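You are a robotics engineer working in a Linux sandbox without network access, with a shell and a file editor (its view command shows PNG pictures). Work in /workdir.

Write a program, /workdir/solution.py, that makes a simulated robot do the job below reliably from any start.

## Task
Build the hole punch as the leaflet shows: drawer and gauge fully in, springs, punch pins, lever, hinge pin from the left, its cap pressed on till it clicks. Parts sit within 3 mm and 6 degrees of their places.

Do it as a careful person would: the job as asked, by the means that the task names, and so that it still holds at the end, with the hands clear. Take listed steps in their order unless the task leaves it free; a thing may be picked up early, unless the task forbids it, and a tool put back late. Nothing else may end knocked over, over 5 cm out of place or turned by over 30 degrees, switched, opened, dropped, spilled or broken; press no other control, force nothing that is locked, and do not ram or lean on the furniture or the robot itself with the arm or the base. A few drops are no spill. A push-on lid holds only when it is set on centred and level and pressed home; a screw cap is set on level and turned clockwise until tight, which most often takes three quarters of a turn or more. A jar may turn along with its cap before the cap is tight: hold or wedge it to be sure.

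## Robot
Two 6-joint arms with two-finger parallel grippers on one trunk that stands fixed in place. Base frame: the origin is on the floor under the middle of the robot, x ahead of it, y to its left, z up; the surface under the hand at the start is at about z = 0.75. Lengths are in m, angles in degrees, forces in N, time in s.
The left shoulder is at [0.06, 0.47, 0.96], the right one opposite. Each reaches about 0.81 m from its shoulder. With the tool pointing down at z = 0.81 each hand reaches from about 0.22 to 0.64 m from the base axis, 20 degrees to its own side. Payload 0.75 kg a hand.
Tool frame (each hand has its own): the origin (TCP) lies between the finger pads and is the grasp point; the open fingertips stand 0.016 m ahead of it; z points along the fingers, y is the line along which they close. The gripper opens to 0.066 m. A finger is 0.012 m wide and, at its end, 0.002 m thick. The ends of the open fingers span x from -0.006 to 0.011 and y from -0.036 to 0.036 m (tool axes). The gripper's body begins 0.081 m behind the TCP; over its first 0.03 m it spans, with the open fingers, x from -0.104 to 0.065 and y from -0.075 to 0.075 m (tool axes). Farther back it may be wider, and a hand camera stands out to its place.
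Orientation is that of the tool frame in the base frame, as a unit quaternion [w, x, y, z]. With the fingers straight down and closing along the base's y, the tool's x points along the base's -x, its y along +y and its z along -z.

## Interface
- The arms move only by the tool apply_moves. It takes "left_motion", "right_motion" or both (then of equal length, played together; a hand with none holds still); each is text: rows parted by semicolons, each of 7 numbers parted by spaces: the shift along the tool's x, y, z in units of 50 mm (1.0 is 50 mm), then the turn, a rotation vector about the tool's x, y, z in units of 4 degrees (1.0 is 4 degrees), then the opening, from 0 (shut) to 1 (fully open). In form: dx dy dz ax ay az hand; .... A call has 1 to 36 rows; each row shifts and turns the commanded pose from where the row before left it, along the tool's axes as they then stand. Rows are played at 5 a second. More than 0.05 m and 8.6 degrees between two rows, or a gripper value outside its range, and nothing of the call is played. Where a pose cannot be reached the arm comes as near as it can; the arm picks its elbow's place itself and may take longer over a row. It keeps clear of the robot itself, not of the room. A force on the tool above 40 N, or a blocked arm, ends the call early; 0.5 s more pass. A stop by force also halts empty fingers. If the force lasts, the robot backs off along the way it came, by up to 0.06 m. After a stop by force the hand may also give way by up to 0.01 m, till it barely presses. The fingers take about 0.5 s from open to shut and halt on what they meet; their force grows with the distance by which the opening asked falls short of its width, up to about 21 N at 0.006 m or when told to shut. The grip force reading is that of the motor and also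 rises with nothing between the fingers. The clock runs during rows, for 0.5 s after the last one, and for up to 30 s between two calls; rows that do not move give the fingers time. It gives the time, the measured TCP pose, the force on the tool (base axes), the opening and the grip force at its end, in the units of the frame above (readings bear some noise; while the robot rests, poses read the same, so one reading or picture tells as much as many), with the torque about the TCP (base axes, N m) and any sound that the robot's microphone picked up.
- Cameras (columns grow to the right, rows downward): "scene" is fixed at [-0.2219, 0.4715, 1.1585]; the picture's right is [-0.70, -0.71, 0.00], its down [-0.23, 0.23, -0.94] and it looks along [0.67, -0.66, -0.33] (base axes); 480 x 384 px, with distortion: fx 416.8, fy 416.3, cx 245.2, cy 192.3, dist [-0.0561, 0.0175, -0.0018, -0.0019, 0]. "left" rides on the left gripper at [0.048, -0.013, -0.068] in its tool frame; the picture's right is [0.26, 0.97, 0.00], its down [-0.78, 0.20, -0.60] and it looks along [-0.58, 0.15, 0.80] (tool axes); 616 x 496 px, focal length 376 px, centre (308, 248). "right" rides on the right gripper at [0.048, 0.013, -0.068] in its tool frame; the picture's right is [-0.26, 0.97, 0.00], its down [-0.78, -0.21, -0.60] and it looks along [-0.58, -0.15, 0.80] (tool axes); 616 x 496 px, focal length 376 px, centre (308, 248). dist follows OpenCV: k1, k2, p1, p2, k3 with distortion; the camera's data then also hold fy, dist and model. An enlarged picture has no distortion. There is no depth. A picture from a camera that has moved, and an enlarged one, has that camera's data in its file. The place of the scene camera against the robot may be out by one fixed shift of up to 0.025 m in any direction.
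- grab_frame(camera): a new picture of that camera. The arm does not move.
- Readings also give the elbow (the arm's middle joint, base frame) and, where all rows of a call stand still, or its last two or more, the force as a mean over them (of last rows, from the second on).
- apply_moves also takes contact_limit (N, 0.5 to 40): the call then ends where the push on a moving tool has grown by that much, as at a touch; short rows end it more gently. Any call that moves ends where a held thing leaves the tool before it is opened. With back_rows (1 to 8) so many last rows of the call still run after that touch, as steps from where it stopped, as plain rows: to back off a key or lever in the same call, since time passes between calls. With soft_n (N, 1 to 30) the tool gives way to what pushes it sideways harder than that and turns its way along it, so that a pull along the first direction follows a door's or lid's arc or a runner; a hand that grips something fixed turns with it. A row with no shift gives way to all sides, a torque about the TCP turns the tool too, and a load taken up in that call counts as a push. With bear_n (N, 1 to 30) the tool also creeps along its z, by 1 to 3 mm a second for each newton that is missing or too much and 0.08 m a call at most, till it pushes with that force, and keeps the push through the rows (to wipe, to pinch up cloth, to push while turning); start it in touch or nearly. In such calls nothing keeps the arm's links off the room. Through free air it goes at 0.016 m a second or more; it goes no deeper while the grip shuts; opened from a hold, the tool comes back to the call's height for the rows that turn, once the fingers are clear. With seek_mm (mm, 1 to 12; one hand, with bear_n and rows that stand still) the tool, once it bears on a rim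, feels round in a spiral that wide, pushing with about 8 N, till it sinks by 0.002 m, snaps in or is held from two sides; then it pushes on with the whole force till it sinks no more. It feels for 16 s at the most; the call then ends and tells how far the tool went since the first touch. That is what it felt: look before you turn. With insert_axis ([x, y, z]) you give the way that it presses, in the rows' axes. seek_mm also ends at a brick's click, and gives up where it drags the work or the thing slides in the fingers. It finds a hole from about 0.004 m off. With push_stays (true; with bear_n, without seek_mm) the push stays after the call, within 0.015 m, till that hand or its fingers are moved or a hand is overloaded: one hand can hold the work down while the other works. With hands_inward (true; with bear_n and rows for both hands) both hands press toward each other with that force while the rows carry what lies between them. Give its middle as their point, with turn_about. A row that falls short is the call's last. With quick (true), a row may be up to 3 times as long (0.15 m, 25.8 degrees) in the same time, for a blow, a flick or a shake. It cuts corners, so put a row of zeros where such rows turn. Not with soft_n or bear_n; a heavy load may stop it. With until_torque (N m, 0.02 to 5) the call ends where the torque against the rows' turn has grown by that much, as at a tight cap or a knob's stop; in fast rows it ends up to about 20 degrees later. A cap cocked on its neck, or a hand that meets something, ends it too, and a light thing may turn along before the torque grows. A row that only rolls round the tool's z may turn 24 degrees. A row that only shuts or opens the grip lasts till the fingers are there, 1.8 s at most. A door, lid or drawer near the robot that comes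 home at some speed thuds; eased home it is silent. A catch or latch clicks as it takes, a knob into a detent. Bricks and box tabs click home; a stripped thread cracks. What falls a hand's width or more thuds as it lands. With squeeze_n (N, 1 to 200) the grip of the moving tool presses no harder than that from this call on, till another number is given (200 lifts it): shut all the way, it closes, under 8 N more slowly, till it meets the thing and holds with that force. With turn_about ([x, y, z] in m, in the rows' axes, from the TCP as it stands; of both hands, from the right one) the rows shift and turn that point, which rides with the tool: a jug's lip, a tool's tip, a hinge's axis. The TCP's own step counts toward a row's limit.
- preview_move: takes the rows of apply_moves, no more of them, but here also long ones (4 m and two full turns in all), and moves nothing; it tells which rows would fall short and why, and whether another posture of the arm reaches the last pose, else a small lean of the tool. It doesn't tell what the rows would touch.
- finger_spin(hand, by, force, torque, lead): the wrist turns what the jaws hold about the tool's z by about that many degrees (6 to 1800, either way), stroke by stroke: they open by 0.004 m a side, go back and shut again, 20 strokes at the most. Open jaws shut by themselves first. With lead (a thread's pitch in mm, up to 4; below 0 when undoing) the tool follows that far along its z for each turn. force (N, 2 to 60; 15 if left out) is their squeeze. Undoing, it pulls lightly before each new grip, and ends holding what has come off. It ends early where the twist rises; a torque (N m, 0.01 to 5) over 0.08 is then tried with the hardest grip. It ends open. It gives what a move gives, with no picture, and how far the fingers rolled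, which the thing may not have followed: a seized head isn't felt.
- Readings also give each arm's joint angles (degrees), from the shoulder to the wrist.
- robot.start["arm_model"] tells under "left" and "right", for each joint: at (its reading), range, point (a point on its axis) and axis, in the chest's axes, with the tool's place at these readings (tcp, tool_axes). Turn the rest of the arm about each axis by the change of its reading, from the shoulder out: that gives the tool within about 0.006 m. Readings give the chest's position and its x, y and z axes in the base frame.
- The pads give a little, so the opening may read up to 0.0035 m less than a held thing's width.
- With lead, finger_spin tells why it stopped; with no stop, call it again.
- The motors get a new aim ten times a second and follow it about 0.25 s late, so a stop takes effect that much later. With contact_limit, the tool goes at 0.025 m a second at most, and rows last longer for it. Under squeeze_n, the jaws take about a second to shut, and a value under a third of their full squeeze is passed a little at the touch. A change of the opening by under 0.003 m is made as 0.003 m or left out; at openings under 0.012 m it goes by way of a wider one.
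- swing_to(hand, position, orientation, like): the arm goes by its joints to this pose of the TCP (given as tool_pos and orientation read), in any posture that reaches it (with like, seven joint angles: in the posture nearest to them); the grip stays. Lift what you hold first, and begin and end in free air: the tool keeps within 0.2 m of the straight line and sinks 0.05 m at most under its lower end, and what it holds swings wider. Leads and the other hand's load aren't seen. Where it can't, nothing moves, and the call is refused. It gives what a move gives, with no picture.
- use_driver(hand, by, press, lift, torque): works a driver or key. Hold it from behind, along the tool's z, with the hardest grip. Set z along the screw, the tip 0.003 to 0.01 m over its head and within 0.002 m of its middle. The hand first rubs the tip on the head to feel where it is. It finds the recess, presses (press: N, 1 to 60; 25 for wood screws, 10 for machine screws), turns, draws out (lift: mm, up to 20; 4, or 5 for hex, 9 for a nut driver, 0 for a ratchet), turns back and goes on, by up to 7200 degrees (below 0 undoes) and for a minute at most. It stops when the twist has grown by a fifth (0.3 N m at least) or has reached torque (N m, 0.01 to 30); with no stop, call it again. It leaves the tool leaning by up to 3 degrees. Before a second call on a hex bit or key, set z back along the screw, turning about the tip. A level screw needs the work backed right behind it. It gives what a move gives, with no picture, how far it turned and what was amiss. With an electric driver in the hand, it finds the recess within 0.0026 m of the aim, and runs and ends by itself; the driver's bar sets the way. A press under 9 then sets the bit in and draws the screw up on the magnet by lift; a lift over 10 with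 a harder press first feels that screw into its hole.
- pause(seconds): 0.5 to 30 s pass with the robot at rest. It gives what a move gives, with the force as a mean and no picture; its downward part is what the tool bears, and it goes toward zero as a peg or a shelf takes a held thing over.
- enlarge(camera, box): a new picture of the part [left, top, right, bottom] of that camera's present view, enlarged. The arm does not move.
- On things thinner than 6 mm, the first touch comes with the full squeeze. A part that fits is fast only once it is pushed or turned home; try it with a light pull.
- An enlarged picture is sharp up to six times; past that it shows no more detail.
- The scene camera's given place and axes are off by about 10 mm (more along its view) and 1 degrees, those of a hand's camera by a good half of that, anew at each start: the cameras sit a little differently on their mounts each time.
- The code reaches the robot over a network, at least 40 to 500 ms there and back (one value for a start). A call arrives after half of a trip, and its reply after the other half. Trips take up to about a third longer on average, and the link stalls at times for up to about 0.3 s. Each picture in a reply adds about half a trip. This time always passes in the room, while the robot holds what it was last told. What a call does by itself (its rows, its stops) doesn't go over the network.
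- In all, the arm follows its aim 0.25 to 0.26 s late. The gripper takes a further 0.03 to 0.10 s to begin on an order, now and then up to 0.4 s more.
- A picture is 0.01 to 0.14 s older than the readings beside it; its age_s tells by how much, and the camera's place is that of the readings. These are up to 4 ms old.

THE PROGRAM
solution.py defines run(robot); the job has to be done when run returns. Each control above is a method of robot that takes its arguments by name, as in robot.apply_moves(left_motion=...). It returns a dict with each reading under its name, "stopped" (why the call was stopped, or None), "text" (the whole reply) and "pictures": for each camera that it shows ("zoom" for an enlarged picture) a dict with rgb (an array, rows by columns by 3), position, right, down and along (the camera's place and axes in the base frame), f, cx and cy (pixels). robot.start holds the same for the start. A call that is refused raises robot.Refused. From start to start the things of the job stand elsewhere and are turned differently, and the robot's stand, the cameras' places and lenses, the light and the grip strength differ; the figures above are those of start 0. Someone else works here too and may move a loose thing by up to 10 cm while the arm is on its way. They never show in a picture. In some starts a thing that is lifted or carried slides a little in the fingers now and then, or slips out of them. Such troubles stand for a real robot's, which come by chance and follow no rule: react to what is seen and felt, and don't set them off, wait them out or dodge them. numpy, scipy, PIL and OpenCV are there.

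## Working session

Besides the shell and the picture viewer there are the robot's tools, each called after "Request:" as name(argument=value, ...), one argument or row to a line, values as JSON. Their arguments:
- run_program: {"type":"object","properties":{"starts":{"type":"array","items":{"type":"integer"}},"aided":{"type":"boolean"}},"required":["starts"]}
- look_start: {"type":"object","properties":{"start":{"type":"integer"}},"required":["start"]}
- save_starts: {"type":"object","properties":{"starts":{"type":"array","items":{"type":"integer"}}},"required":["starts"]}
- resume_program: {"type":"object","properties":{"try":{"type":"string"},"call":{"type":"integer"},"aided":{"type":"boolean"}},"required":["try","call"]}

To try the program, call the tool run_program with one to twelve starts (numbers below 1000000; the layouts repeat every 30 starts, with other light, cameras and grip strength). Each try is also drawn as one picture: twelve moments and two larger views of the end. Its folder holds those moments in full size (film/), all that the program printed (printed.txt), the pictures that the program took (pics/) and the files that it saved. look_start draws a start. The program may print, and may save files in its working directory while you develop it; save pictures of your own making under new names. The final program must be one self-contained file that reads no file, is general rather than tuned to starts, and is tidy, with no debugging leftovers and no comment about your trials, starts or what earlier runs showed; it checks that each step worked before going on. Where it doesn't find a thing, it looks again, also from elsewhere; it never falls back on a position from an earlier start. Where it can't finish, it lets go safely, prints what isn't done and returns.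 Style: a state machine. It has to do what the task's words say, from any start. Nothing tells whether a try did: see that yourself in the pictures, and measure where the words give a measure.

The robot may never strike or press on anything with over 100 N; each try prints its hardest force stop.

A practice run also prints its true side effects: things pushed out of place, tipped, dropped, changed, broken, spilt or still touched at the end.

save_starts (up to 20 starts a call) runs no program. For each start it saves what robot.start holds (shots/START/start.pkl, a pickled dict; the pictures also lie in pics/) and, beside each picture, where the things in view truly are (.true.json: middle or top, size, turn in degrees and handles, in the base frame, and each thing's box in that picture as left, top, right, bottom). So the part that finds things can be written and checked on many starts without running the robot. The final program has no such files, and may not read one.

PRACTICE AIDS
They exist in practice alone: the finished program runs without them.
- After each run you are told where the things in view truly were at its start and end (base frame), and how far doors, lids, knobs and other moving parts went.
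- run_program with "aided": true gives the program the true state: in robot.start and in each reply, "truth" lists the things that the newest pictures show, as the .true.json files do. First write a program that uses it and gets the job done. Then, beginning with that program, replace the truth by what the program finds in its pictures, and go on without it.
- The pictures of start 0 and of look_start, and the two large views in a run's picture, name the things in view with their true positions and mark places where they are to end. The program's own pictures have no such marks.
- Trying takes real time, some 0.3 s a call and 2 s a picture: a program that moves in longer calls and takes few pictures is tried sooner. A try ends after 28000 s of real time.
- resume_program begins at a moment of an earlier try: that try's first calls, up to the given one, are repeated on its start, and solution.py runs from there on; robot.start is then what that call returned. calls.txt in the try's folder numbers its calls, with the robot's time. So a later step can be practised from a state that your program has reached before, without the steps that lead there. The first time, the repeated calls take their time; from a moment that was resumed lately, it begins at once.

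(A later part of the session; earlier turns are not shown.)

View /workdir/pics/m_scene.png

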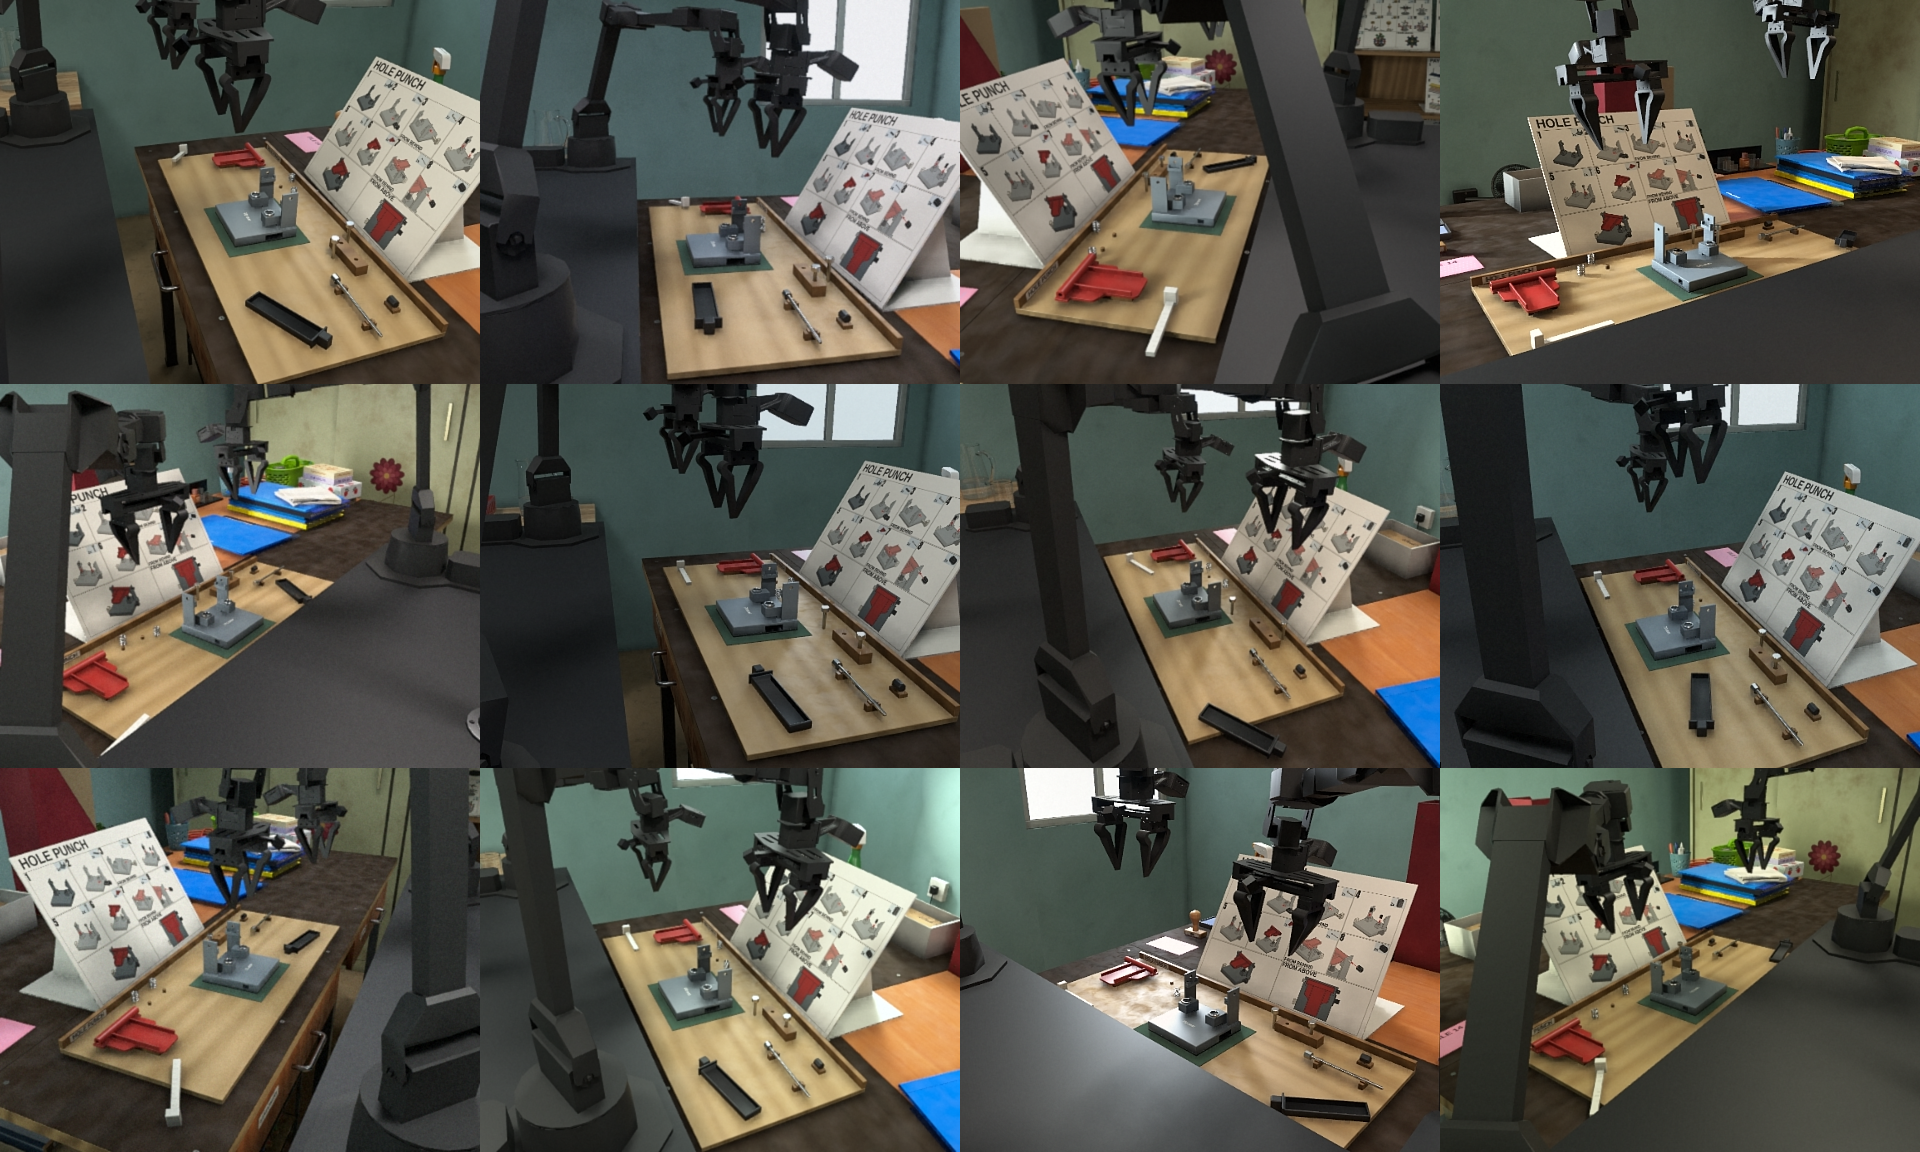

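View /workdir/pics/m_right.png

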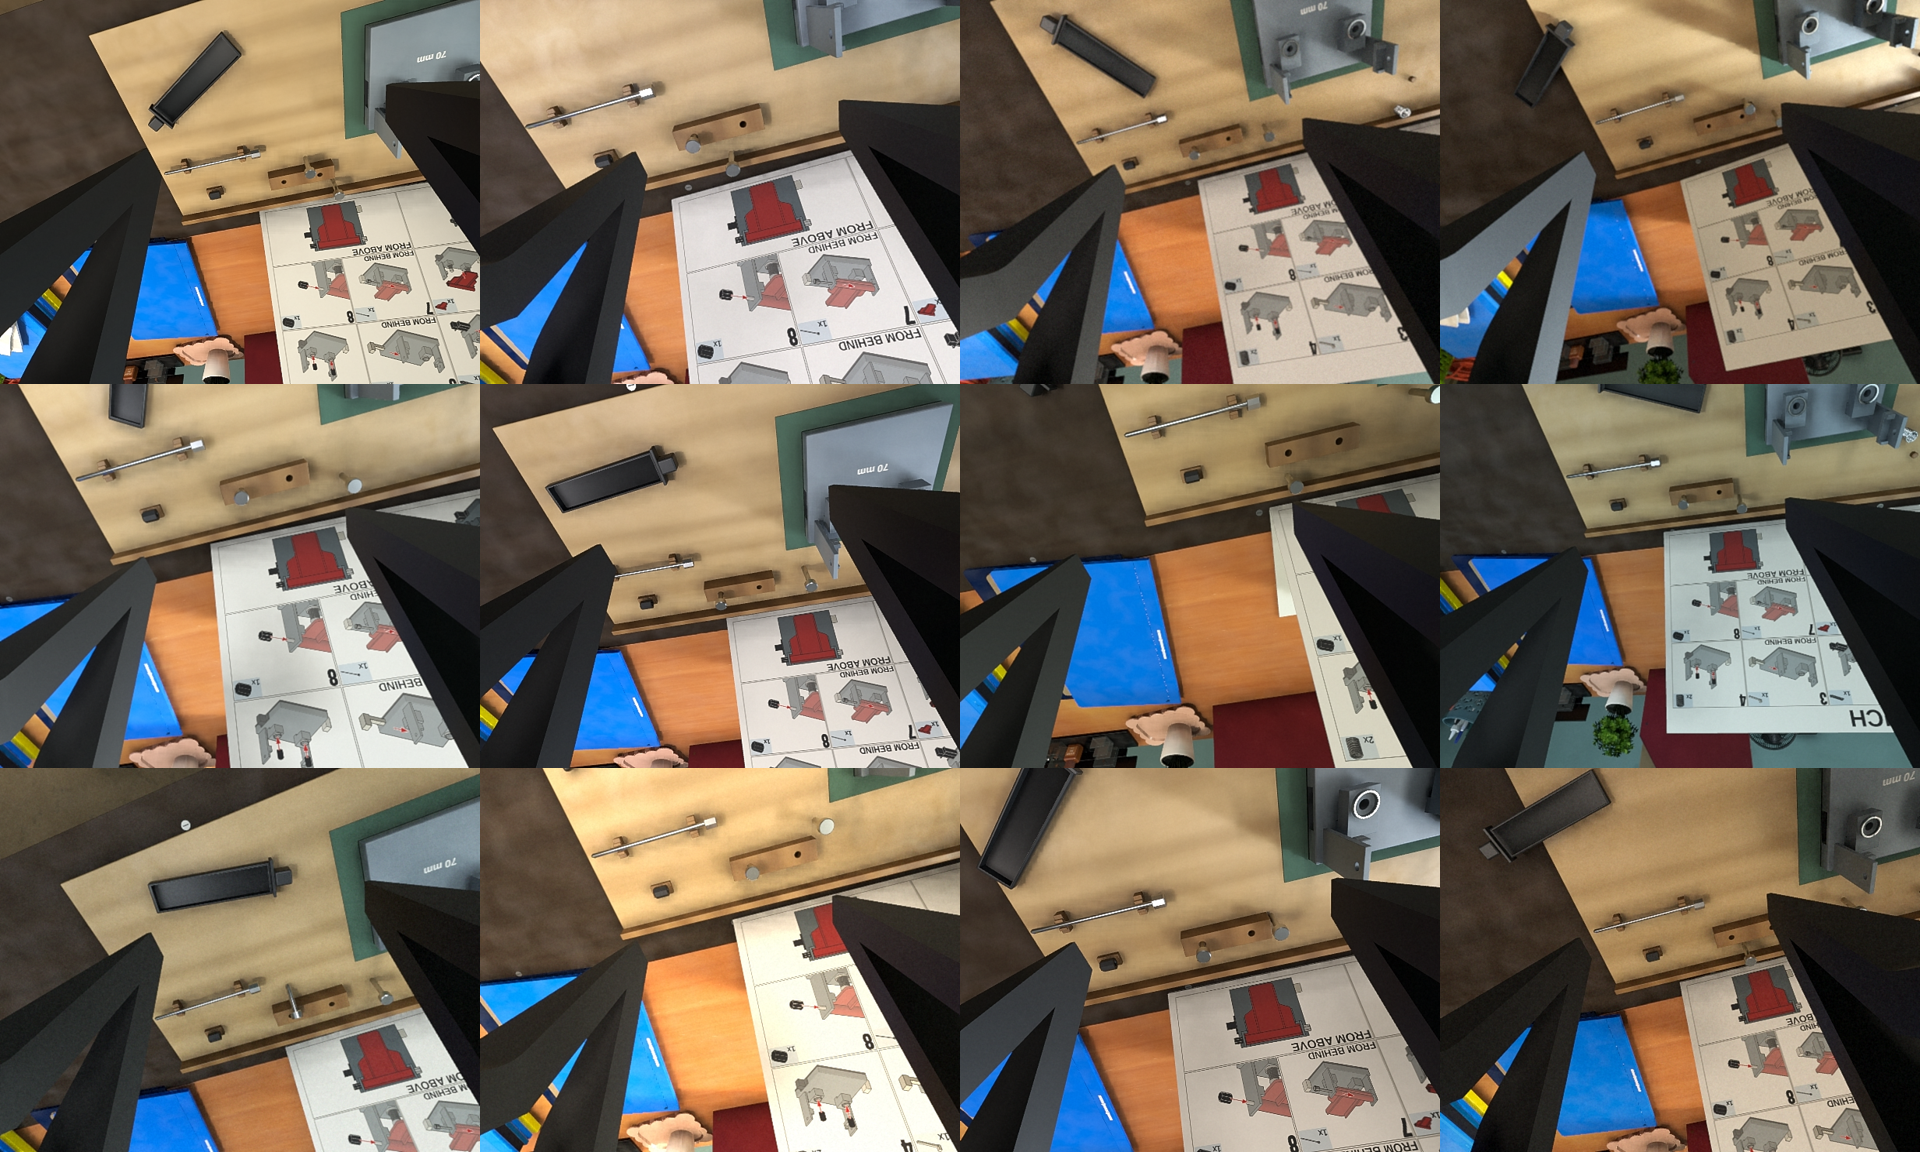

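```bash
cd /workdir; cat > lib0.py <<'E'
import numpy as np, time, pickle
from scipy.spatial.transform import Rotation as Rot
np.set_printoptions(precision=4,suppress=True,linewidth=160)
def q2R(q): return Rot.from_quat([q[1],q[2],q[3],q[0]]).as_matrix()
def R2q(R):
    q=Rot.from_matrix(R).as_quat(); return [float(q[3]),float(q[0]),float(q[1]),float(q[2])]
DOWN=np.diag([-1.,1,-1])
def rot(ax,d): return Rot.from_euler(ax,d,degrees=True).as_matrix()
def rows(p0,R0,p1,R1,g,step=0.045,astep=8,hold=0):
    rv=Rot.from_matrix(R0.T@R1).as_rotvec()
    n=int(max(1,np.ceil(np.linalg.norm(p1-p0)/step),np.ceil(np.degrees(np.linalg.norm(rv))/astep)))
    out=[];R=R0
    for i in range(n):
        d=R.T@(p1-p0)/n/0.05; a=np.degrees(rv)/n/4
        out.append(' '.join(f'{v:.5f}' for v in (*d,*a,g)))
        R=R@Rot.from_rotvec(rv/n).as_matrix()
    out+=[f'0 0 0 0 0 0 {g}']*hold
    return '; '.join(out)
class B:
    def __init__(s,robot):
        s.r=robot;s.last=robot.start;s.log=[]
        s.g={'left':1,'right':1}
    def pose(s,h): return np.array(s.last[h+'_tool_pos']),q2R(s.last[h+'_orientation'])
    def rec(s,o,tag=''):
        s.log.append((tag,o))
        if 'left_tool_pos' in o: s.last=o
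        return o
    def go(s,h,p,R,g=None,tag='',**k):
        if g is not None: s.g[h]=g
        p0,R0=s.pose(h)
        kk={a:k.pop(a) for a in ('step','astep','hold') if a in k}
        o=s.rec(s.r.apply_moves(**{h+'_motion':rows(p0,R0,np.array(p,float),R,s.g[h],**kk)},**k),tag)
        p1,R1=s.pose(h)
        print(tag,h,'t',o['time_s'],'err mm',(p1-p)*1000,'deg',np.degrees(Rot.from_matrix(R1@R.T).as_rotvec()),o['stopped'],'F',o[h+'_force'],list(o['pictures']))
        return o
    def save(s,n='log.pkl'): pickle.dump(s.log,open(n,'wb'))
E
cat > e1.py <<'E'
def run(robot):
    b=B(robot)
    import os
    print(os.getcwd(), [m for m in dir(robot) if m[0]!='_'])
    o=b.go('left',[0.33,0.25,1.0],DOWN)
    print(o['text']); print(o.keys())
    for i in range(3):
        o=b.rec(robot.apply_moves(left_motion='0 0 0 0 0 0 1')); print(o['time_s'],o['left_tool_pos'],o['left_orientation'])
    R=rot('y',-20)@DOWN
    b.go('right',[0.42,-0.06,1.03],R)
    o=b.rec(robot.grab_frame(camera='right')); print(o['text'],o.keys())
    for box in ([0,0,616,496],):
        o=b.rec(robot.enlarge(camera='right',box=box)); print(o['text'],{k:(v if k!='rgb' else v.shape) for k,v in o['pictures']['zoom'].items()})
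    for y in (0.06,-0.06,-0.18):
        b.go('right',[0.42,y,1.03],R)
        o=b.rec(robot.enlarge(camera='right',box=[170,80,450,305])); print(o['text'],{k:(v if k!='rgb' else v.shape) for k,v in o['pictures']['zoom'].items()})
        o=b.rec(robot.enlarge(camera='right',box=[170,270,450,495]))
    for i in range(6):
        o=b.rec(robot.apply_moves(right_motion='0 0.02 0 0 0 0 1')); print(o['time_s'],o['right_tool_pos'],o['right_orientation'],o['right_force'])
    print(robot.preview_move(right_motion='0 0 2 0 0 0 1; -8 0 0 0 0 0 1'))
    b.save()
E
cat lib0.py e1.py > solution.py
```

```text
(no output)
```

Request:
run_program(
  starts=[0],
)

```text
start 0: the program ran to its end; ended at 20 s after 23 calls; force stops 0; side effects: none; picture: runs/004_start0/film.png
truly, at the start (base frame, m): chip drawer middle [0.339, -0.333, 0.771], turned 48.0 degrees; paper gauge middle [0.293, 0.213, 0.773], turned -90.0 degrees; return spring middle [0.492, 0.041, 0.771], turned 38.0 degrees; punch pin middle [0.492, -0.103, 0.783], turned -168.0 degrees; return spring middle [0.48, 0.125, 0.771], turned -90.0 degrees; punch pin middle [0.508, -0.177, 0.783], turned -115.0 degrees; punch lever middle [0.429, 0.225, 0.779], turned -90.0 degrees; hinge pin middle [0.434, -0.316, 0.774], turned 0.0 degrees; pin cap middle [0.49, -0.328, 0.774], turned -157.0 degrees; punch base middle [0.375, -0.05, 0.806], turned -90.0 degrees; punch parts board middle [0.395, -0.05, 0.765], turned -90.0 degrees; punch leaflet middle [0.663, -0.062, 0.883], turned -88.0 degrees; index card middle [0.66, 0.32, 0.751], turned -87.0 degrees
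truly, at the end (base frame, m): chip drawer middle [0.339, -0.333, 0.771], turned 48.0 degrees; paper gauge middle [0.293, 0.213, 0.773], turned -90.0 degrees; return spring middle [0.492, 0.041, 0.771], turned 38.0 degrees; punch pin middle [0.492, -0.103, 0.783], turned -168.0 degrees; return spring middle [0.48, 0.125, 0.771], turned -90.0 degrees; punch pin middle [0.508, -0.177, 0.783], turned -115.0 degrees; punch lever middle [0.429, 0.225, 0.779], turned -90.0 degrees; hinge pin middle [0.434, -0.316, 0.774], turned 0.0 degrees; pin cap middle [0.49, -0.328, 0.774], turned -157.0 degrees; punch base middle [0.375, -0.05, 0.806], turned -90.0 degrees; punch parts board middle [0.395, -0.05, 0.765], turned -90.0 degrees; punch leaflet middle [0.663, -0.062, 0.883], turned -88.0 degrees; index card middle [0.66, 0.32, 0.751], turned -87.0 degrees
3, 0.9969] [-0.002, 0.002, 1.0, 0.0]
 right t 6.0 err mm [-0.7 -4.2 -0.4] deg [-0.3982  0.661   0.2788] None F [-7.9, -13.2, -4.6] []
taken dict_keys(['stopped', 'text', 'taken', 'pictures'])
1.00 times; it has an f, cx and cy of its own {'position': array([ 0.3541, -0.0491,  1.0786]), 'right': array([0.2363, 0.9681, 0.0834]), 'down': array([ 0.531 , -0.2005,  0.8233]), 'along': array([ 0.8138, -0.1502, -0.5615]), 'f': 376.0, 'cx': 308.0, 'cy': 248.0, 'age_s': 0.032, 'rgb': (496, 616, 3)}
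 right t 8.3 err mm [  2.  -67.8   1. ] deg [ 0.2123 -0.1487 -0.5441] None F [-5.0, -7.8, -1.3] []
2.20 times; it has an f, cx and cy of its own {'position': array([0.3546, 0.006 , 1.0791]), 'right': array([0.2487, 0.9642, 0.0925]), 'down': array([ 0.5215, -0.2137,  0.8261]), 'along': array([ 0.8163, -0.1572, -0.5559]), 'f': 827.2, 'cx': 303.6, 'cy': 370.1, 'age_s': 0.022, 'rgb': (496, 616, 3)}
 right t 10.5 err mm [  0.3   2.9 -11. ] deg [-0.9094  0.1898  0.5378] None F [10.6, 14.9, 3.1] []
2.20 times; it has an f, cx and cy of its own {'position': array([ 0.3525, -0.044 ,  1.0659]), 'right': array([0.2303, 0.9707, 0.0691]), 'down': array([ 0.5316, -0.1849,  0.8265]), 'along': array([ 0.8151, -0.1536, -0.5587]), 'f': 827.2, 'cx': 303.6, 'cy': 370.1, 'age_s': 0.052, 'rgb': (496, 616, 3)}
 right t 12.8 err mm [ 3.2 -2.5  5. ] deg [ 0.7034 -0.0359 -0.6903] None F [7.2, 7.9, 2.9] []
2.20 times; it has an f, cx and cy of its own {'position': array([ 0.355 , -0.1693,  1.0823]), 'right': array([0.2488, 0.9633, 0.1002]), 'down': array([ 0.524 , -0.2209,  0.8225]), 'along': array([ 0.8145, -0.1521, -0.5598]), 'f': 827.2, 'cx': 303.6, 'cy': 370.1, 'age_s': 0.036, 'rgb': (496, 616, 3)}
14.6 [0.422, -0.183, 1.0343] [0.173, 0.006, 0.985, 0.006] [4.7, 5.4, -0.2]
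15.6 [0.4216, -0.1828, 1.0343] [0.173, 0.005, 0.985, 0.006] [3.5, 1.2, -1.9]
16.6 [0.4213, -0.1825, 1.0344] [0.173, 0.005, 0.985, 0.006] [2.7, 1.9, -0.9]
17.6 [0.4204, -0.1819, 1.0345] [0.172, 0.003, 0.985, 0.005] [-1.0, -1.5, -3.1]
18.5 [0.4199, -0.1816, 1.0347] [0.172, 0.003, 0.985, 0.005] [-4.0, -4.5, -4.5]
19.5 [0.4191, -0.18, 1.035] [0.173, 0.002, 0.985, 0.005] [-4.5, -5.7, -3.3]
{'stopped': None, 'text': 'right hand would fall short: row 2 (row 2: the arm is stretched; short by 0.237 m and 0.0 degrees; no clear posture reaches the last pose from here)', 'right hand would fall short': 'row 2 (row 2: the arm is stretched; short by 0.237 m and 0.0 degrees; no clear posture reaches the last pose from here)', 'pictures': {}}
```

```bash
cd /workdir/runs/004_start0; ls . pics film; head -c 3000 printed.txt; cat calls.txt | cut -c1-150 | head -30
```

```text
.:
calls.txt
film
film.png
log.pkl
pics
printed.txt
solution.py

film:
00_0s.png
01_0s.png
02_6s.png
03_6s.png
04_6s.png
05_11s.png
06_11s.png
07_17s.png
08_17s.png
09_17s.png
10_20s.png
11_20s.png

pics:
000_left.json
000_left.png
000_right.json
000_right.png
000_scene.json
000_scene.png
007_right.json
007_right.png
008_zoom.json
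008_zoom.png
010_zoom.json
010_zoom.png
011_zoom.json
011_zoom.png
013_zoom.json
013_zoom.png
014_zoom.json
014_zoom.png
017_zoom.json
017_zoom.png
018_zoom.json
018_zoom.png
/workdir/runs/004_start0 ['Refused', 'start']
 left t 1.3 err mm [ 0.4 -3.7 -2.6] deg [-0.1146  0.2292  0.    ] None F [5.5, -6.1, 1.8] []
time_s: 1.3
left_tool_pos: [0.3304, 0.2463, 0.9974]
left_orientation: [-0.002, 0.0, 1.0, -0.001]
left_force: [5.5, -6.1, 1.8]
left_torque: [0.05, 0.12, 0.08]
left_finger_gap: 0.066
left_finger_force: 0.1
left_joint angles: [39.4, -0.3, 0.0, 102.4, 0.3, 78.0, 39.3]
left_elbow: [0.1051, 0.433, 1.2599]
right_tool_pos: [0.3013, -0.1853, 1.0924]
right_orientation: [-0.007, -0.003, 1.0, -0.009]
right_force: [-1.0, -2.5, -2.0]
right_torque: [0.1, -0.03, 0.03]
right_finger_gap: 0.066
right_finger_force: 0.0
right_joint angles: [49.7, 3.9, 0.0, 79.0, 0.0, 98.4, 49.4]
right_elbow: [0.1119, -0.409, 1.2548]
left joints allow a turn about the tool's z of: [210.0, -130.0]
chest position: [0.0001, -0.0001, 0.96]
chest axes: [[1.0, 0.0, 0.0], [0.0, 1.0, 0.0], [0.0, 0.0, 1.0]]
dict_keys(['stopped', 'text', 'time_s', 'left_tool_pos', 'left_orientation', 'left_force', 'left_torque', 'left_finger_gap', 'left_finger_force', 'left_joint angles', 'left_elbow', 'right_tool_pos', 'right_orientation', 'right_force', 'right_torque', 'right_finger_gap', 'right_finger_force', 'right_joint angles', 'right_elbow', "left joints allow a turn about the tool's z of", 'chest position', 'chest axes', 'pictures'])
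2.3 [0.3296, 0.2471, 0.997] [-0.002, 0.002, 1.0, -0.001]
3.2 [0.3296, 0.2472, 0.9969] [-0.002, 0.002, 1.0, 0.0]
4.2 [0.3295, 0.2473, 0.9969] [-0.002, 0.002, 1.0, 0.0]
 right t 6.0 err mm [-0.7 -4.2 -0.4] deg [-0.3982  0.661   0.2788] None F [-7.9, -13.2, -4.6] []
taken dict_keys(['stopped', 'text', 'taken', 'pictures'])
1.00 times; it has an f, cx and cy of its own {'position': array([ 0.3541, -0.0491,  1.0786]), 'right': array([0.2363, 0.9681, 0.0834]), 'down': array([ 0.531 , -0.2005,  0.8233]), 'along': array([ 0.8138, -0.1502, -0.5615]), 'f': 376.0, 'cx': 308.0, 'cy': 248.0, 'age_s': 0.032, 'rgb': (496, 616, 3)}
 right t 8.3 err mm [  2.  -67.8   1. ] deg [ 0.2123 -0.1487 -0.5441] None F [-5.0, -7.8, -1.3] []
2.20 times; it has an f, cx and cy of its own {'position': array([0.3546, 0.006 , 1.0791]), 'right': array([0.2487, 0.9642, 0.0925]), 'down': array([ 0.5215, -0.2137,  0.8261]), 'along': array([ 0.8163, -0.1572, -0.5559]), 'f': 827.2, 'cx': 303.6, 'cy': 370.1, 'age_s': 0.022, 'rgb': (496, 616, 3)}
 right t 10.5 err mm [  0.3   2.9 -11. ] deg [-0.9094  0.1898  0.5378] None F [10.6, 14.9, 3.1] []
2.20 times; it has an f, cx and cy of its own {'position': array([ 0.3525, -0.044 ,  1.0659]), 'right': array([0.2303, 0.9707, 0.0691]), 'down': array([ 0.5316, -0.1849,  0.8265]), 'along': array([ 0.8151, -0.1536, -0.5587]), 'f': 827.2, 'cx': 303.6, 'cy': 370.1, 'age_s': 0.052, 'rgb': (496, 616, 3)}
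 right t 12.8 err mm [ 3.2 -2.5  5. ] deg [ 0.7034 -0.0359 -0.6903] None F [7.2, 7.9, 2.9] []
2.20 times; it has an f, cx and cy of its own {'position': array([ 0.355 , -0.1693,  1.0823]), 'right': array([0.2488, 0.9633, 0.1002]), 'down': arr1 1.3 s apply_moves
2 2.3 s apply_moves
3 3.2 s apply_moves
4 4.2 s apply_moves
5 6.0 s apply_moves
6 6.3 s grab_frame
7 6.7 s enlarge
8 8.3 s apply_moves
9 8.6 s enlarge
10 9.0 s enlarge
11 10.5 s apply_moves
12 10.8 s enlarge
13 11.2 s enlarge
14 12.8 s apply_moves
15 13.1 s enlarge
16 13.5 s enlarge
17 14.6 s apply_moves
18 15.6 s apply_moves
19 16.6 s apply_moves
20 17.6 s apply_moves
21 18.5 s apply_moves
22 19.5 s apply_moves
23 19.8 s preview_move
```

```bash
cd /workdir/runs/004_start0; python3 - <<'E'
import pickle
L=pickle.load(open('log.pkl','rb'))
base=set(L[0][1].keys())
for t,o in L:
    if 'time_s' in o: print(o['time_s'],o['right_tool_pos'],o['right_joint angles'],{k:v for k,v in o.items() if k not in base})
from PIL import Image
W=Image.new('RGB',(616*3,496*2))
for i,(a,b) in enumerate([(17,18),(13,14),(10,11)]):
    W.paste(Image.open(f'pics/{a:03d}_zoom.png'),(616*i,0));W.paste(Image.open(f'pics/{b:03d}_zoom.png'),(616*i,496))
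W.rotate(180).save('/workdir/pics/a.png')
E
```

```text
1.3 [0.3013, -0.1853, 1.0924] [49.7, 3.9, 0.0, 79.0, 0.0, 98.4, 49.4] {}
2.3 [0.3013, -0.1852, 1.0924] [49.7, 4.0, 0.0, 79.0, 0.0, 98.4, 49.4] {'left_mean force': [6.66, -6.56, 1.81], 'right_mean force': [-1.57, -2.27, -1.54]}
3.2 [0.3013, -0.1852, 1.0924] [49.7, 4.0, 0.0, 79.0, 0.0, 98.4, 49.4] {'left_mean force': [6.48, -6.75, 1.56], 'right_mean force': [-1.62, -1.69, -1.57]}
4.2 [0.3013, -0.1852, 1.0925] [49.7, 4.0, 0.0, 79.0, 0.0, 98.4, 49.4] {'left_mean force': [6.2, -6.32, 1.35], 'right_mean force': [-1.52, -1.97, -1.76]}
6.0 [0.4193, -0.0642, 1.0296] [54.2, 30.3, 0.0, 54.1, -15.8, 84.4, 53.8] {"right joints allow a turn about the tool's z of": [120.0, -230.0]}
8.3 [0.422, -0.0078, 1.031] [57.6, 51.2, 0.0, 15.8, -17.2, 101.4, 52.9] {'right hand out of reach, approached as far as the arm can': 'row 2 (row 2: the arm is stretched; short by 0.032 m and 0.0 degrees)', "right joints allow a turn about the tool's z of": [120.0, -220.0]}
10.5 [0.4203, -0.0571, 1.019] [54.8, 32.0, 0.0, 53.5, -16.6, 83.8, 54.3] {"right joints allow a turn about the tool's z of": [120.0, -230.0]}
12.8 [0.4232, -0.1825, 1.035] [44.1, 10.1, 0.0, 84.1, -14.2, 71.3, 47.7] {"right joints allow a turn about the tool's z of": [120.0, -220.0]}
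14.6 [0.422, -0.183, 1.0343] [44.1, 10.0, 0.0, 84.5, -14.1, 71.2, 47.6] {"right joints allow a turn about the tool's z of": [120.0, -220.0]}
15.6 [0.4216, -0.1828, 1.0343] [44.2, 9.9, 0.0, 84.5, -14.1, 71.2, 47.6] {"right joints allow a turn about the tool's z of": [120.0, -220.0]}
16.6 [0.4213, -0.1825, 1.0344] [44.2, 9.9, 0.0, 84.5, -14.1, 71.3, 47.6] {"right joints allow a turn about the tool's z of": [120.0, -220.0]}
17.6 [0.4204, -0.1819, 1.0345] [44.4, 9.9, 0.0, 84.5, -14.1, 71.4, 47.6] {"right joints allow a turn about the tool's z of": [120.0, -220.0]}
18.5 [0.4199, -0.1816, 1.0347] [44.5, 9.9, 0.0, 84.4, -14.1, 71.5, 47.6] {"right joints allow a turn about the tool's z of": [120.0, -220.0]}
19.5 [0.4191, -0.18, 1.035] [44.7, 9.9, 0.0, 84.4, -14.1, 71.5, 47.7] {"right joints allow a turn about the tool's z of": [120.0, -220.0]}
```

View /workdir/pics/a.png

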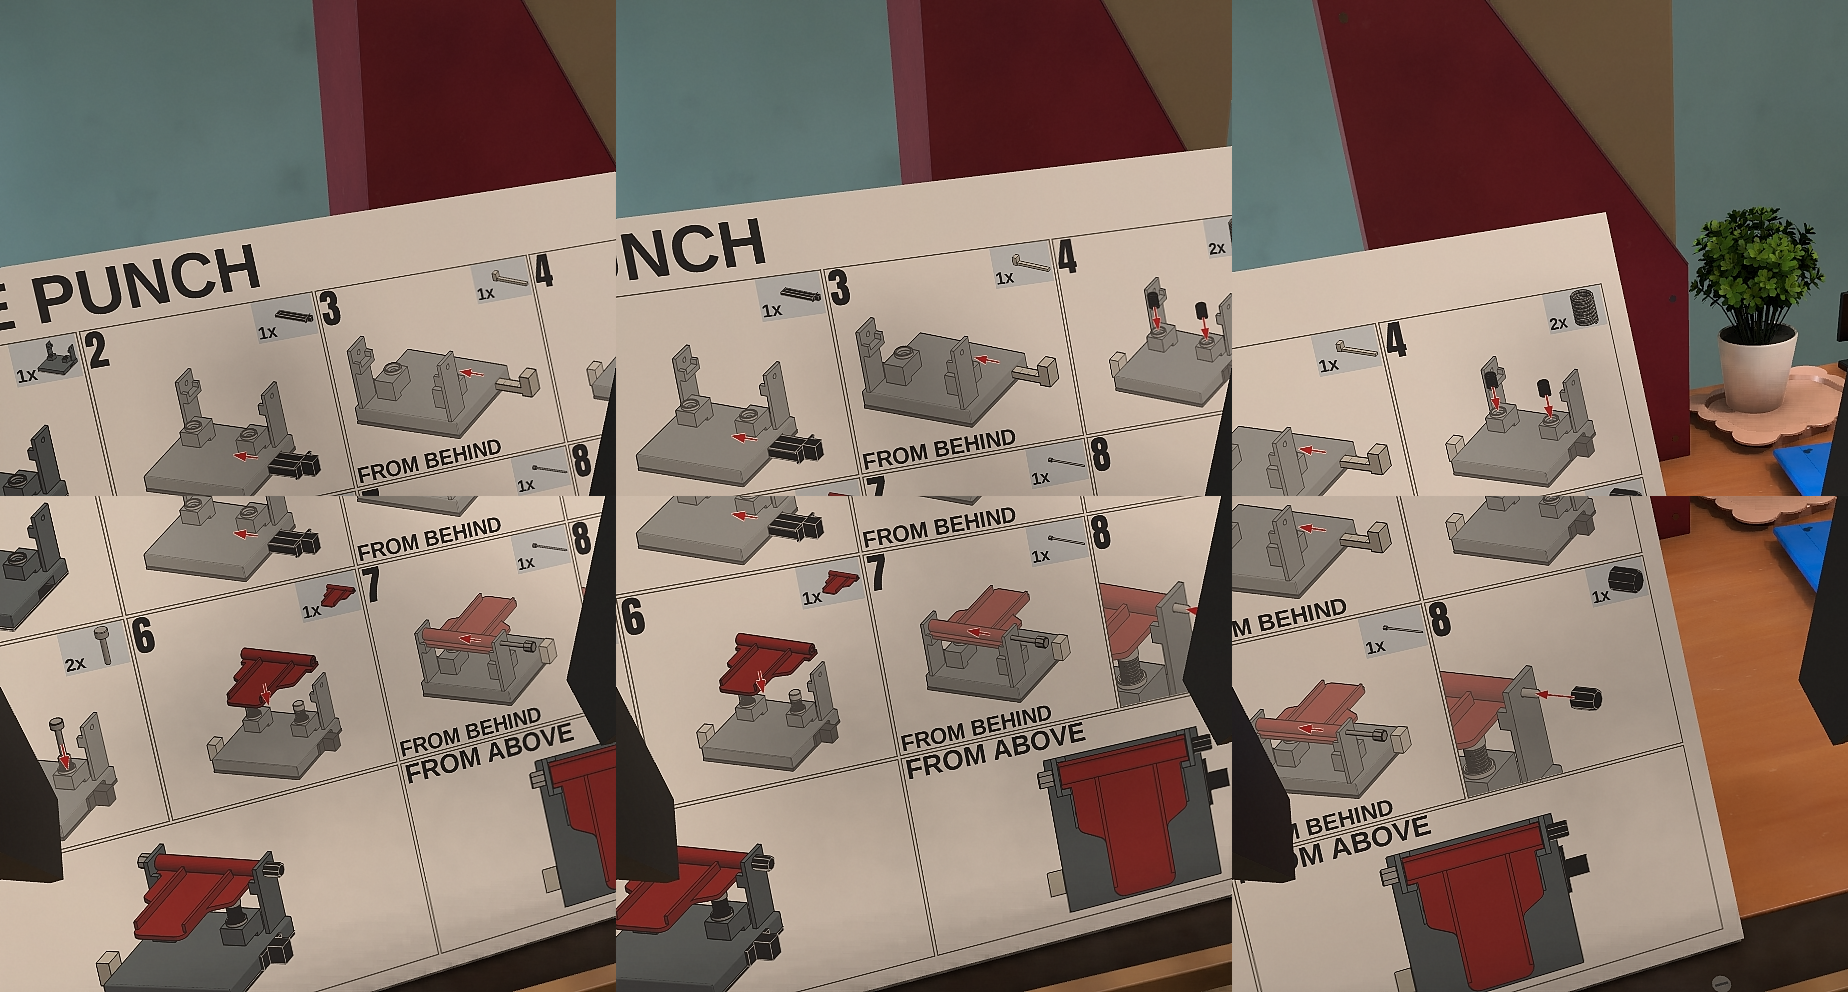

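```bash
cd /workdir; cat > lib1.py <<'E'
import numpy as np, time, pickle
from scipy.spatial.transform import Rotation as Rot
np.set_printoptions(precision=4,suppress=True,linewidth=160)
def q2R(q): return Rot.from_quat([q[1],q[2],q[3],q[0]]).as_matrix()
def R2q(R):
    q=Rot.from_matrix(R).as_quat(); return [float(q[3]),float(q[0]),float(q[1]),float(q[2])]
DOWN=np.diag([-1.,1,-1])
def rot(ax,d): return Rot.from_euler(ax,d,degrees=True).as_matrix()
def expm(v):
    a=np.linalg.norm(v)
    K=np.array([[0,-v[2],v[1]],[v[2],0,-v[0]],[-v[1],v[0],0]])
    if a<1e-9: return np.eye(3)+K
    return np.eye(3)+np.sin(a)/a*K+(1-np.cos(a))/a**2*K@K
def logm(R): return Rot.from_matrix(R).as_rotvec()
def T(p,R=np.eye(3)):
    M=np.eye(4);M[:3,:3]=R;M[:3,3]=p;return M
def inv(M): return T(-M[:3,:3].T@M[:3,3],M[:3,:3].T)
J6=[0,1,3,4,5,6]
class Kin:
    def __init__(s,start,h):
        m=start['arm_model'][h]
        s.at=np.radians(m['at'])[J6]; s.rng=np.radians(m['range'])[J6]
        o=np.round(start['chest position'],3)
        s.pt=np.array(m['point'])[J6]+o; a=np.array(m['axis'])[J6]; s.ax=a/np.linalg.norm(a,axis=1)[:,None]
        s.M=T(np.array(m['tcp'])+o,Rot.from_matrix(np.array(m['tool_axes']).T).as_matrix())
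    def fk(s,q,jac=False):
        R=np.eye(3);p=np.zeros(3);A=[];P=[]
        for i in range(6):
            A.append(R@s.ax[i]);P.append(R@s.pt[i]+p)
            E=expm(s.ax[i]*(q[i]-s.at[i])); p=p+R@(s.pt[i]-E@s.pt[i]); R=R@E
        M=T(p,R)@s.M
        if not jac: return M
        A=np.array(A);P=np.array(P)
        return M,np.vstack([np.cross(A,M[:3,3]-P).T,A.T])
    def ik(s,M,q):
        q=q.copy()
        for i in range(60):
            F,J=s.fk(q,True)
            e=np.r_[M[:3,3]-F[:3,3],logm(M[:3,:3]@F[:3,:3].T)]
            if np.abs(e).max()<1e-6: return q
            d=np.linalg.solve(J.T@J+1e-6*np.eye(6),J.T@e)
            q=np.clip(q+d*min(1,0.3/np.abs(d).max()),s.rng[:,0],s.rng[:,1])
        return None
def row(A,Bm,g):
    D=inv(A)@Bm
    return ' '.join(f'{v:.5f}' for v in (*(D[:3,3]/0.05),*(np.degrees(logm(D[:3,:3]))/4),g))
def line(A,Bm,step=0.045,astep=8):
    rv=logm(A[:3,:3].T@Bm[:3,:3]);d=Bm[:3,3]-A[:3,3]
    n=int(max(1,np.ceil(np.linalg.norm(d)/step),np.ceil(np.degrees(np.linalg.norm(rv))/astep)))
    return [T(A[:3,3]+d*i/n,A[:3,:3]@expm(rv*i/n)) for i in range(1,n+1)]
class B:
    def __init__(s,robot):
        s.r=robot;s.last=robot.start;s.log=[];s.pics=[]
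        s.g={'left':1,'right':1}
        s.k={h:Kin(robot.start,h) for h in s.g}
        s.cmd={h:s.pose(h) for h in s.g}
    def pose(s,h): return T(np.array(s.last[h+'_tool_pos']),q2R(s.last[h+'_orientation']))
    def q(s,h): return np.radians(s.last[h+'_joint angles'])[J6]
    def rec(s,o,tag=''):
        if 'left_tool_pos' in o: s.last=o
        s.log.append((tag,{k:v for k,v in o.items() if k!='pictures'},dict(s.cmd)))
        return o
    def path(s,h,Ms,g=None,tag='',**k):
        if g is not None: s.g[h]=g
        rows=[]
        for M in Ms: rows.append(row(s.cmd[h],M,s.g[h])); s.cmd[h]=M
        o=s.rec(s.r.apply_moves(**{h+'_motion':'; '.join(rows)},**k),tag)
        if o['stopped'] or any('reach' in a for a in o): print(tag,o['stopped'],[(a,b) for a,b in o.items() if 'reach' in a])
        return o
    def go(s,h,M,g=None,tag='',hold=0,step=0.045,**k):
        return s.path(h,line(s.cmd[h],M,step)+[M]*hold,g,tag,**k)
    def swing(s,h,M,tag='',**k):
        o=s.r.swing_to(hand=h,position=[float(v) for v in M[:3,3]],orientation=R2q(M[:3,:3]),**k)
        s.cmd[h]=M
        return s.rec(o,tag)
    def pic(s,c,box=None,tag=''):
        p=s.r.grab_frame(camera=c)['pictures'][c] if box is None else s.r.enlarge(camera=c,box=[int(v) for v in box])['pictures']['zoom']
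        p=dict(p,cam=c,tag=tag,last={k:v for k,v in s.last.items() if k not in('pictures','text')}); s.pics.append(p); return p
    def save(s,n='log.pkl'): pickle.dump((s.log,s.pics),open(n,'wb'))
E
cat > e2.py <<'E'
def run(robot):
    b=B(robot)
    rng=np.random.default_rng(0)
    b.swing('left',T([0.3,0.35,1.0],DOWN),'sw')
    for h,P in (('right',[0.36,-0.1,0.92]),('right',[0.3,-0.35,0.85]),('left',[0.40,0.12,0.92])):
        M=T(P,DOWN)
        b.swing(h,M,'sw')
        q0=b.k[h].ik(M,b.q(h))
        for i in range(22):
            q=q0+np.radians(rng.uniform(-2,2,6)*[1,1,1,2,2,2])
            b.go(h,b.k[h].fk(q),tag='rand '+h)
            if i%7==0:
                for j in range(2): b.rec(robot.pause(seconds=2),'pause '+h)
        b.go(h,M,tag='back '+h)
        for sg in (1,-1):
          q=q0.copy() if sg==1 else q
          for i in range(12):
            q=q+sg*np.radians(0.2)*np.array([1,1,-1,1,1,1])
            b.go(h,b.k[h].fk(q),tag='ramp '+h)
    b.save()
E
cat lib1.py e2.py > solution.py
```

```text
(no output)
```

Request:
run_program(
  starts=[0,7],
)

```text
start 0: the program ran to its end; ended at 219 s after 169 calls; force stops 0; side effects: none; picture: runs/005_start0/film.png
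truly, at the start (base frame, m): chip drawer middle [0.339, -0.333, 0.771], turned 48.0 degrees; paper gauge middle [0.293, 0.213, 0.773], turned -90.0 degrees; return spring middle [0.492, 0.041, 0.771], turned 38.0 degrees; punch pin middle [0.492, -0.103, 0.783], turned -168.0 degrees; return spring middle [0.48, 0.125, 0.771], turned -90.0 degrees; punch pin middle [0.508, -0.177, 0.783], turned -115.0 degrees; punch lever middle [0.429, 0.225, 0.779], turned -90.0 degrees; hinge pin middle [0.434, -0.316, 0.774], turned 0.0 degrees; pin cap middle [0.49, -0.328, 0.774], turned -157.0 degrees; punch base middle [0.375, -0.05, 0.806], turned -90.0 degrees; punch parts board middle [0.395, -0.05, 0.765], turned -90.0 degrees; punch leaflet middle [0.663, -0.062, 0.883], turned -88.0 degrees; index card middle [0.66, 0.32, 0.751], turned -87.0 degrees
truly, at the end (base frame, m): chip drawer middle [0.339, -0.333, 0.771], turned 48.0 degrees; paper gauge middle [0.293, 0.213, 0.773], turned -90.0 degrees; return spring middle [0.492, 0.041, 0.771], turned 38.0 degrees; punch pin middle [0.492, -0.103, 0.783], turned -168.0 degrees; return spring middle [0.48, 0.125, 0.771], turned -90.0 degrees; punch lever middle [0.429, 0.225, 0.779], turned -90.0 degrees; hinge pin middle [0.434, -0.316, 0.774], turned 0.0 degrees; pin cap middle [0.49, -0.328, 0.774], turned -157.0 degrees; punch base middle [0.375, -0.05, 0.806], turned -90.0 degrees; punch parts board middle [0.395, -0.05, 0.765], turned -90.0 degrees; punch leaflet middle [0.663, -0.062, 0.883], turned -88.0 degrees; index card middle [0.66, 0.32, 0.751], turned -87.0 degrees; rubber stamp middle [0.76, 0.33, 0.789], turned -85.0 degrees

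start 7: the program ran to its end; ended at 196 s after 169 calls; force stops 0; side effects: none; picture: runs/005_start7/film.png
truly, at the start (base frame, m): chip drawer middle [0.327, -0.325, 0.771], turned -111.0 degrees; paper gauge middle [0.293, 0.263, 0.773], turned -90.0 degrees; return spring middle [0.5, 0.071, 0.771], turned 102.0 degrees; punch pin middle [0.487, -0.125, 0.783], turned -90.0 degrees; return spring middle [0.497, 0.201, 0.771], turned 6.0 degrees; punch pin middle [0.46, -0.158, 0.783], turned 101.0 degrees; punch lever middle [0.429, 0.275, 0.779], turned -90.0 degrees; hinge pin middle [0.434, -0.266, 0.774], turned 0.0 degrees; pin cap middle [0.49, -0.278, 0.774], turned -157.0 degrees; punch base middle [0.375, 0.0, 0.806], turned -90.0 degrees; punch parts board middle [0.395, 0.0, 0.765], turned -90.0 degrees; punch leaflet middle [0.659, 0.017, 0.883], turned -92.0 degrees; stationery drawer middle [0.364, 0.05, 0.637], slid to 0.0 (shut 0.0, open 0.27)
truly, at the end (base frame, m): chip drawer middle [0.327, -0.325, 0.771], turned -111.0 degrees; paper gauge middle [0.293, 0.263, 0.773], turned -90.0 degrees; return spring middle [0.5, 0.071, 0.771], turned 102.0 degrees; punch pin middle [0.487, -0.125, 0.783], turned -90.0 degrees; return spring middle [0.497, 0.201, 0.771], turned 6.0 degrees; punch pin middle [0.46, -0.158, 0.783], turned 101.0 degrees; punch lever middle [0.429, 0.275, 0.779], turned -90.0 degrees; hinge pin middle [0.434, -0.266, 0.774], turned 0.0 degrees; pin cap middle [0.49, -0.278, 0.774], turned -157.0 degrees; punch base middle [0.375, 0.0, 0.806], turned -90.0 degrees; punch parts board middle [0.395, 0.0, 0.765], turned -90.0 degrees; stationery drawer middle [0.364, 0.05, 0.637], slid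 to 0.0 (shut 0.0, open 0.27); punch leaflet middle [0.659, 0.017, 0.883], turned -92.0 degrees; index card middle [0.66, 0.37, 0.751], turned -87.0 degrees
truly, parts that move: stationery drawer slides from 0 (shut) to 270 (open) mm: 0 at the start, 0 to 0 on the way, 0 at the end; cleaning drawer slides from 0 (shut) to 270 (open) mm: 0 at the start, 0 to 0 on the way, 0 at the end
```

```bash
ls /workdir/runs
```

```text
002_start1
004_start0
005_start0
005_start7
```

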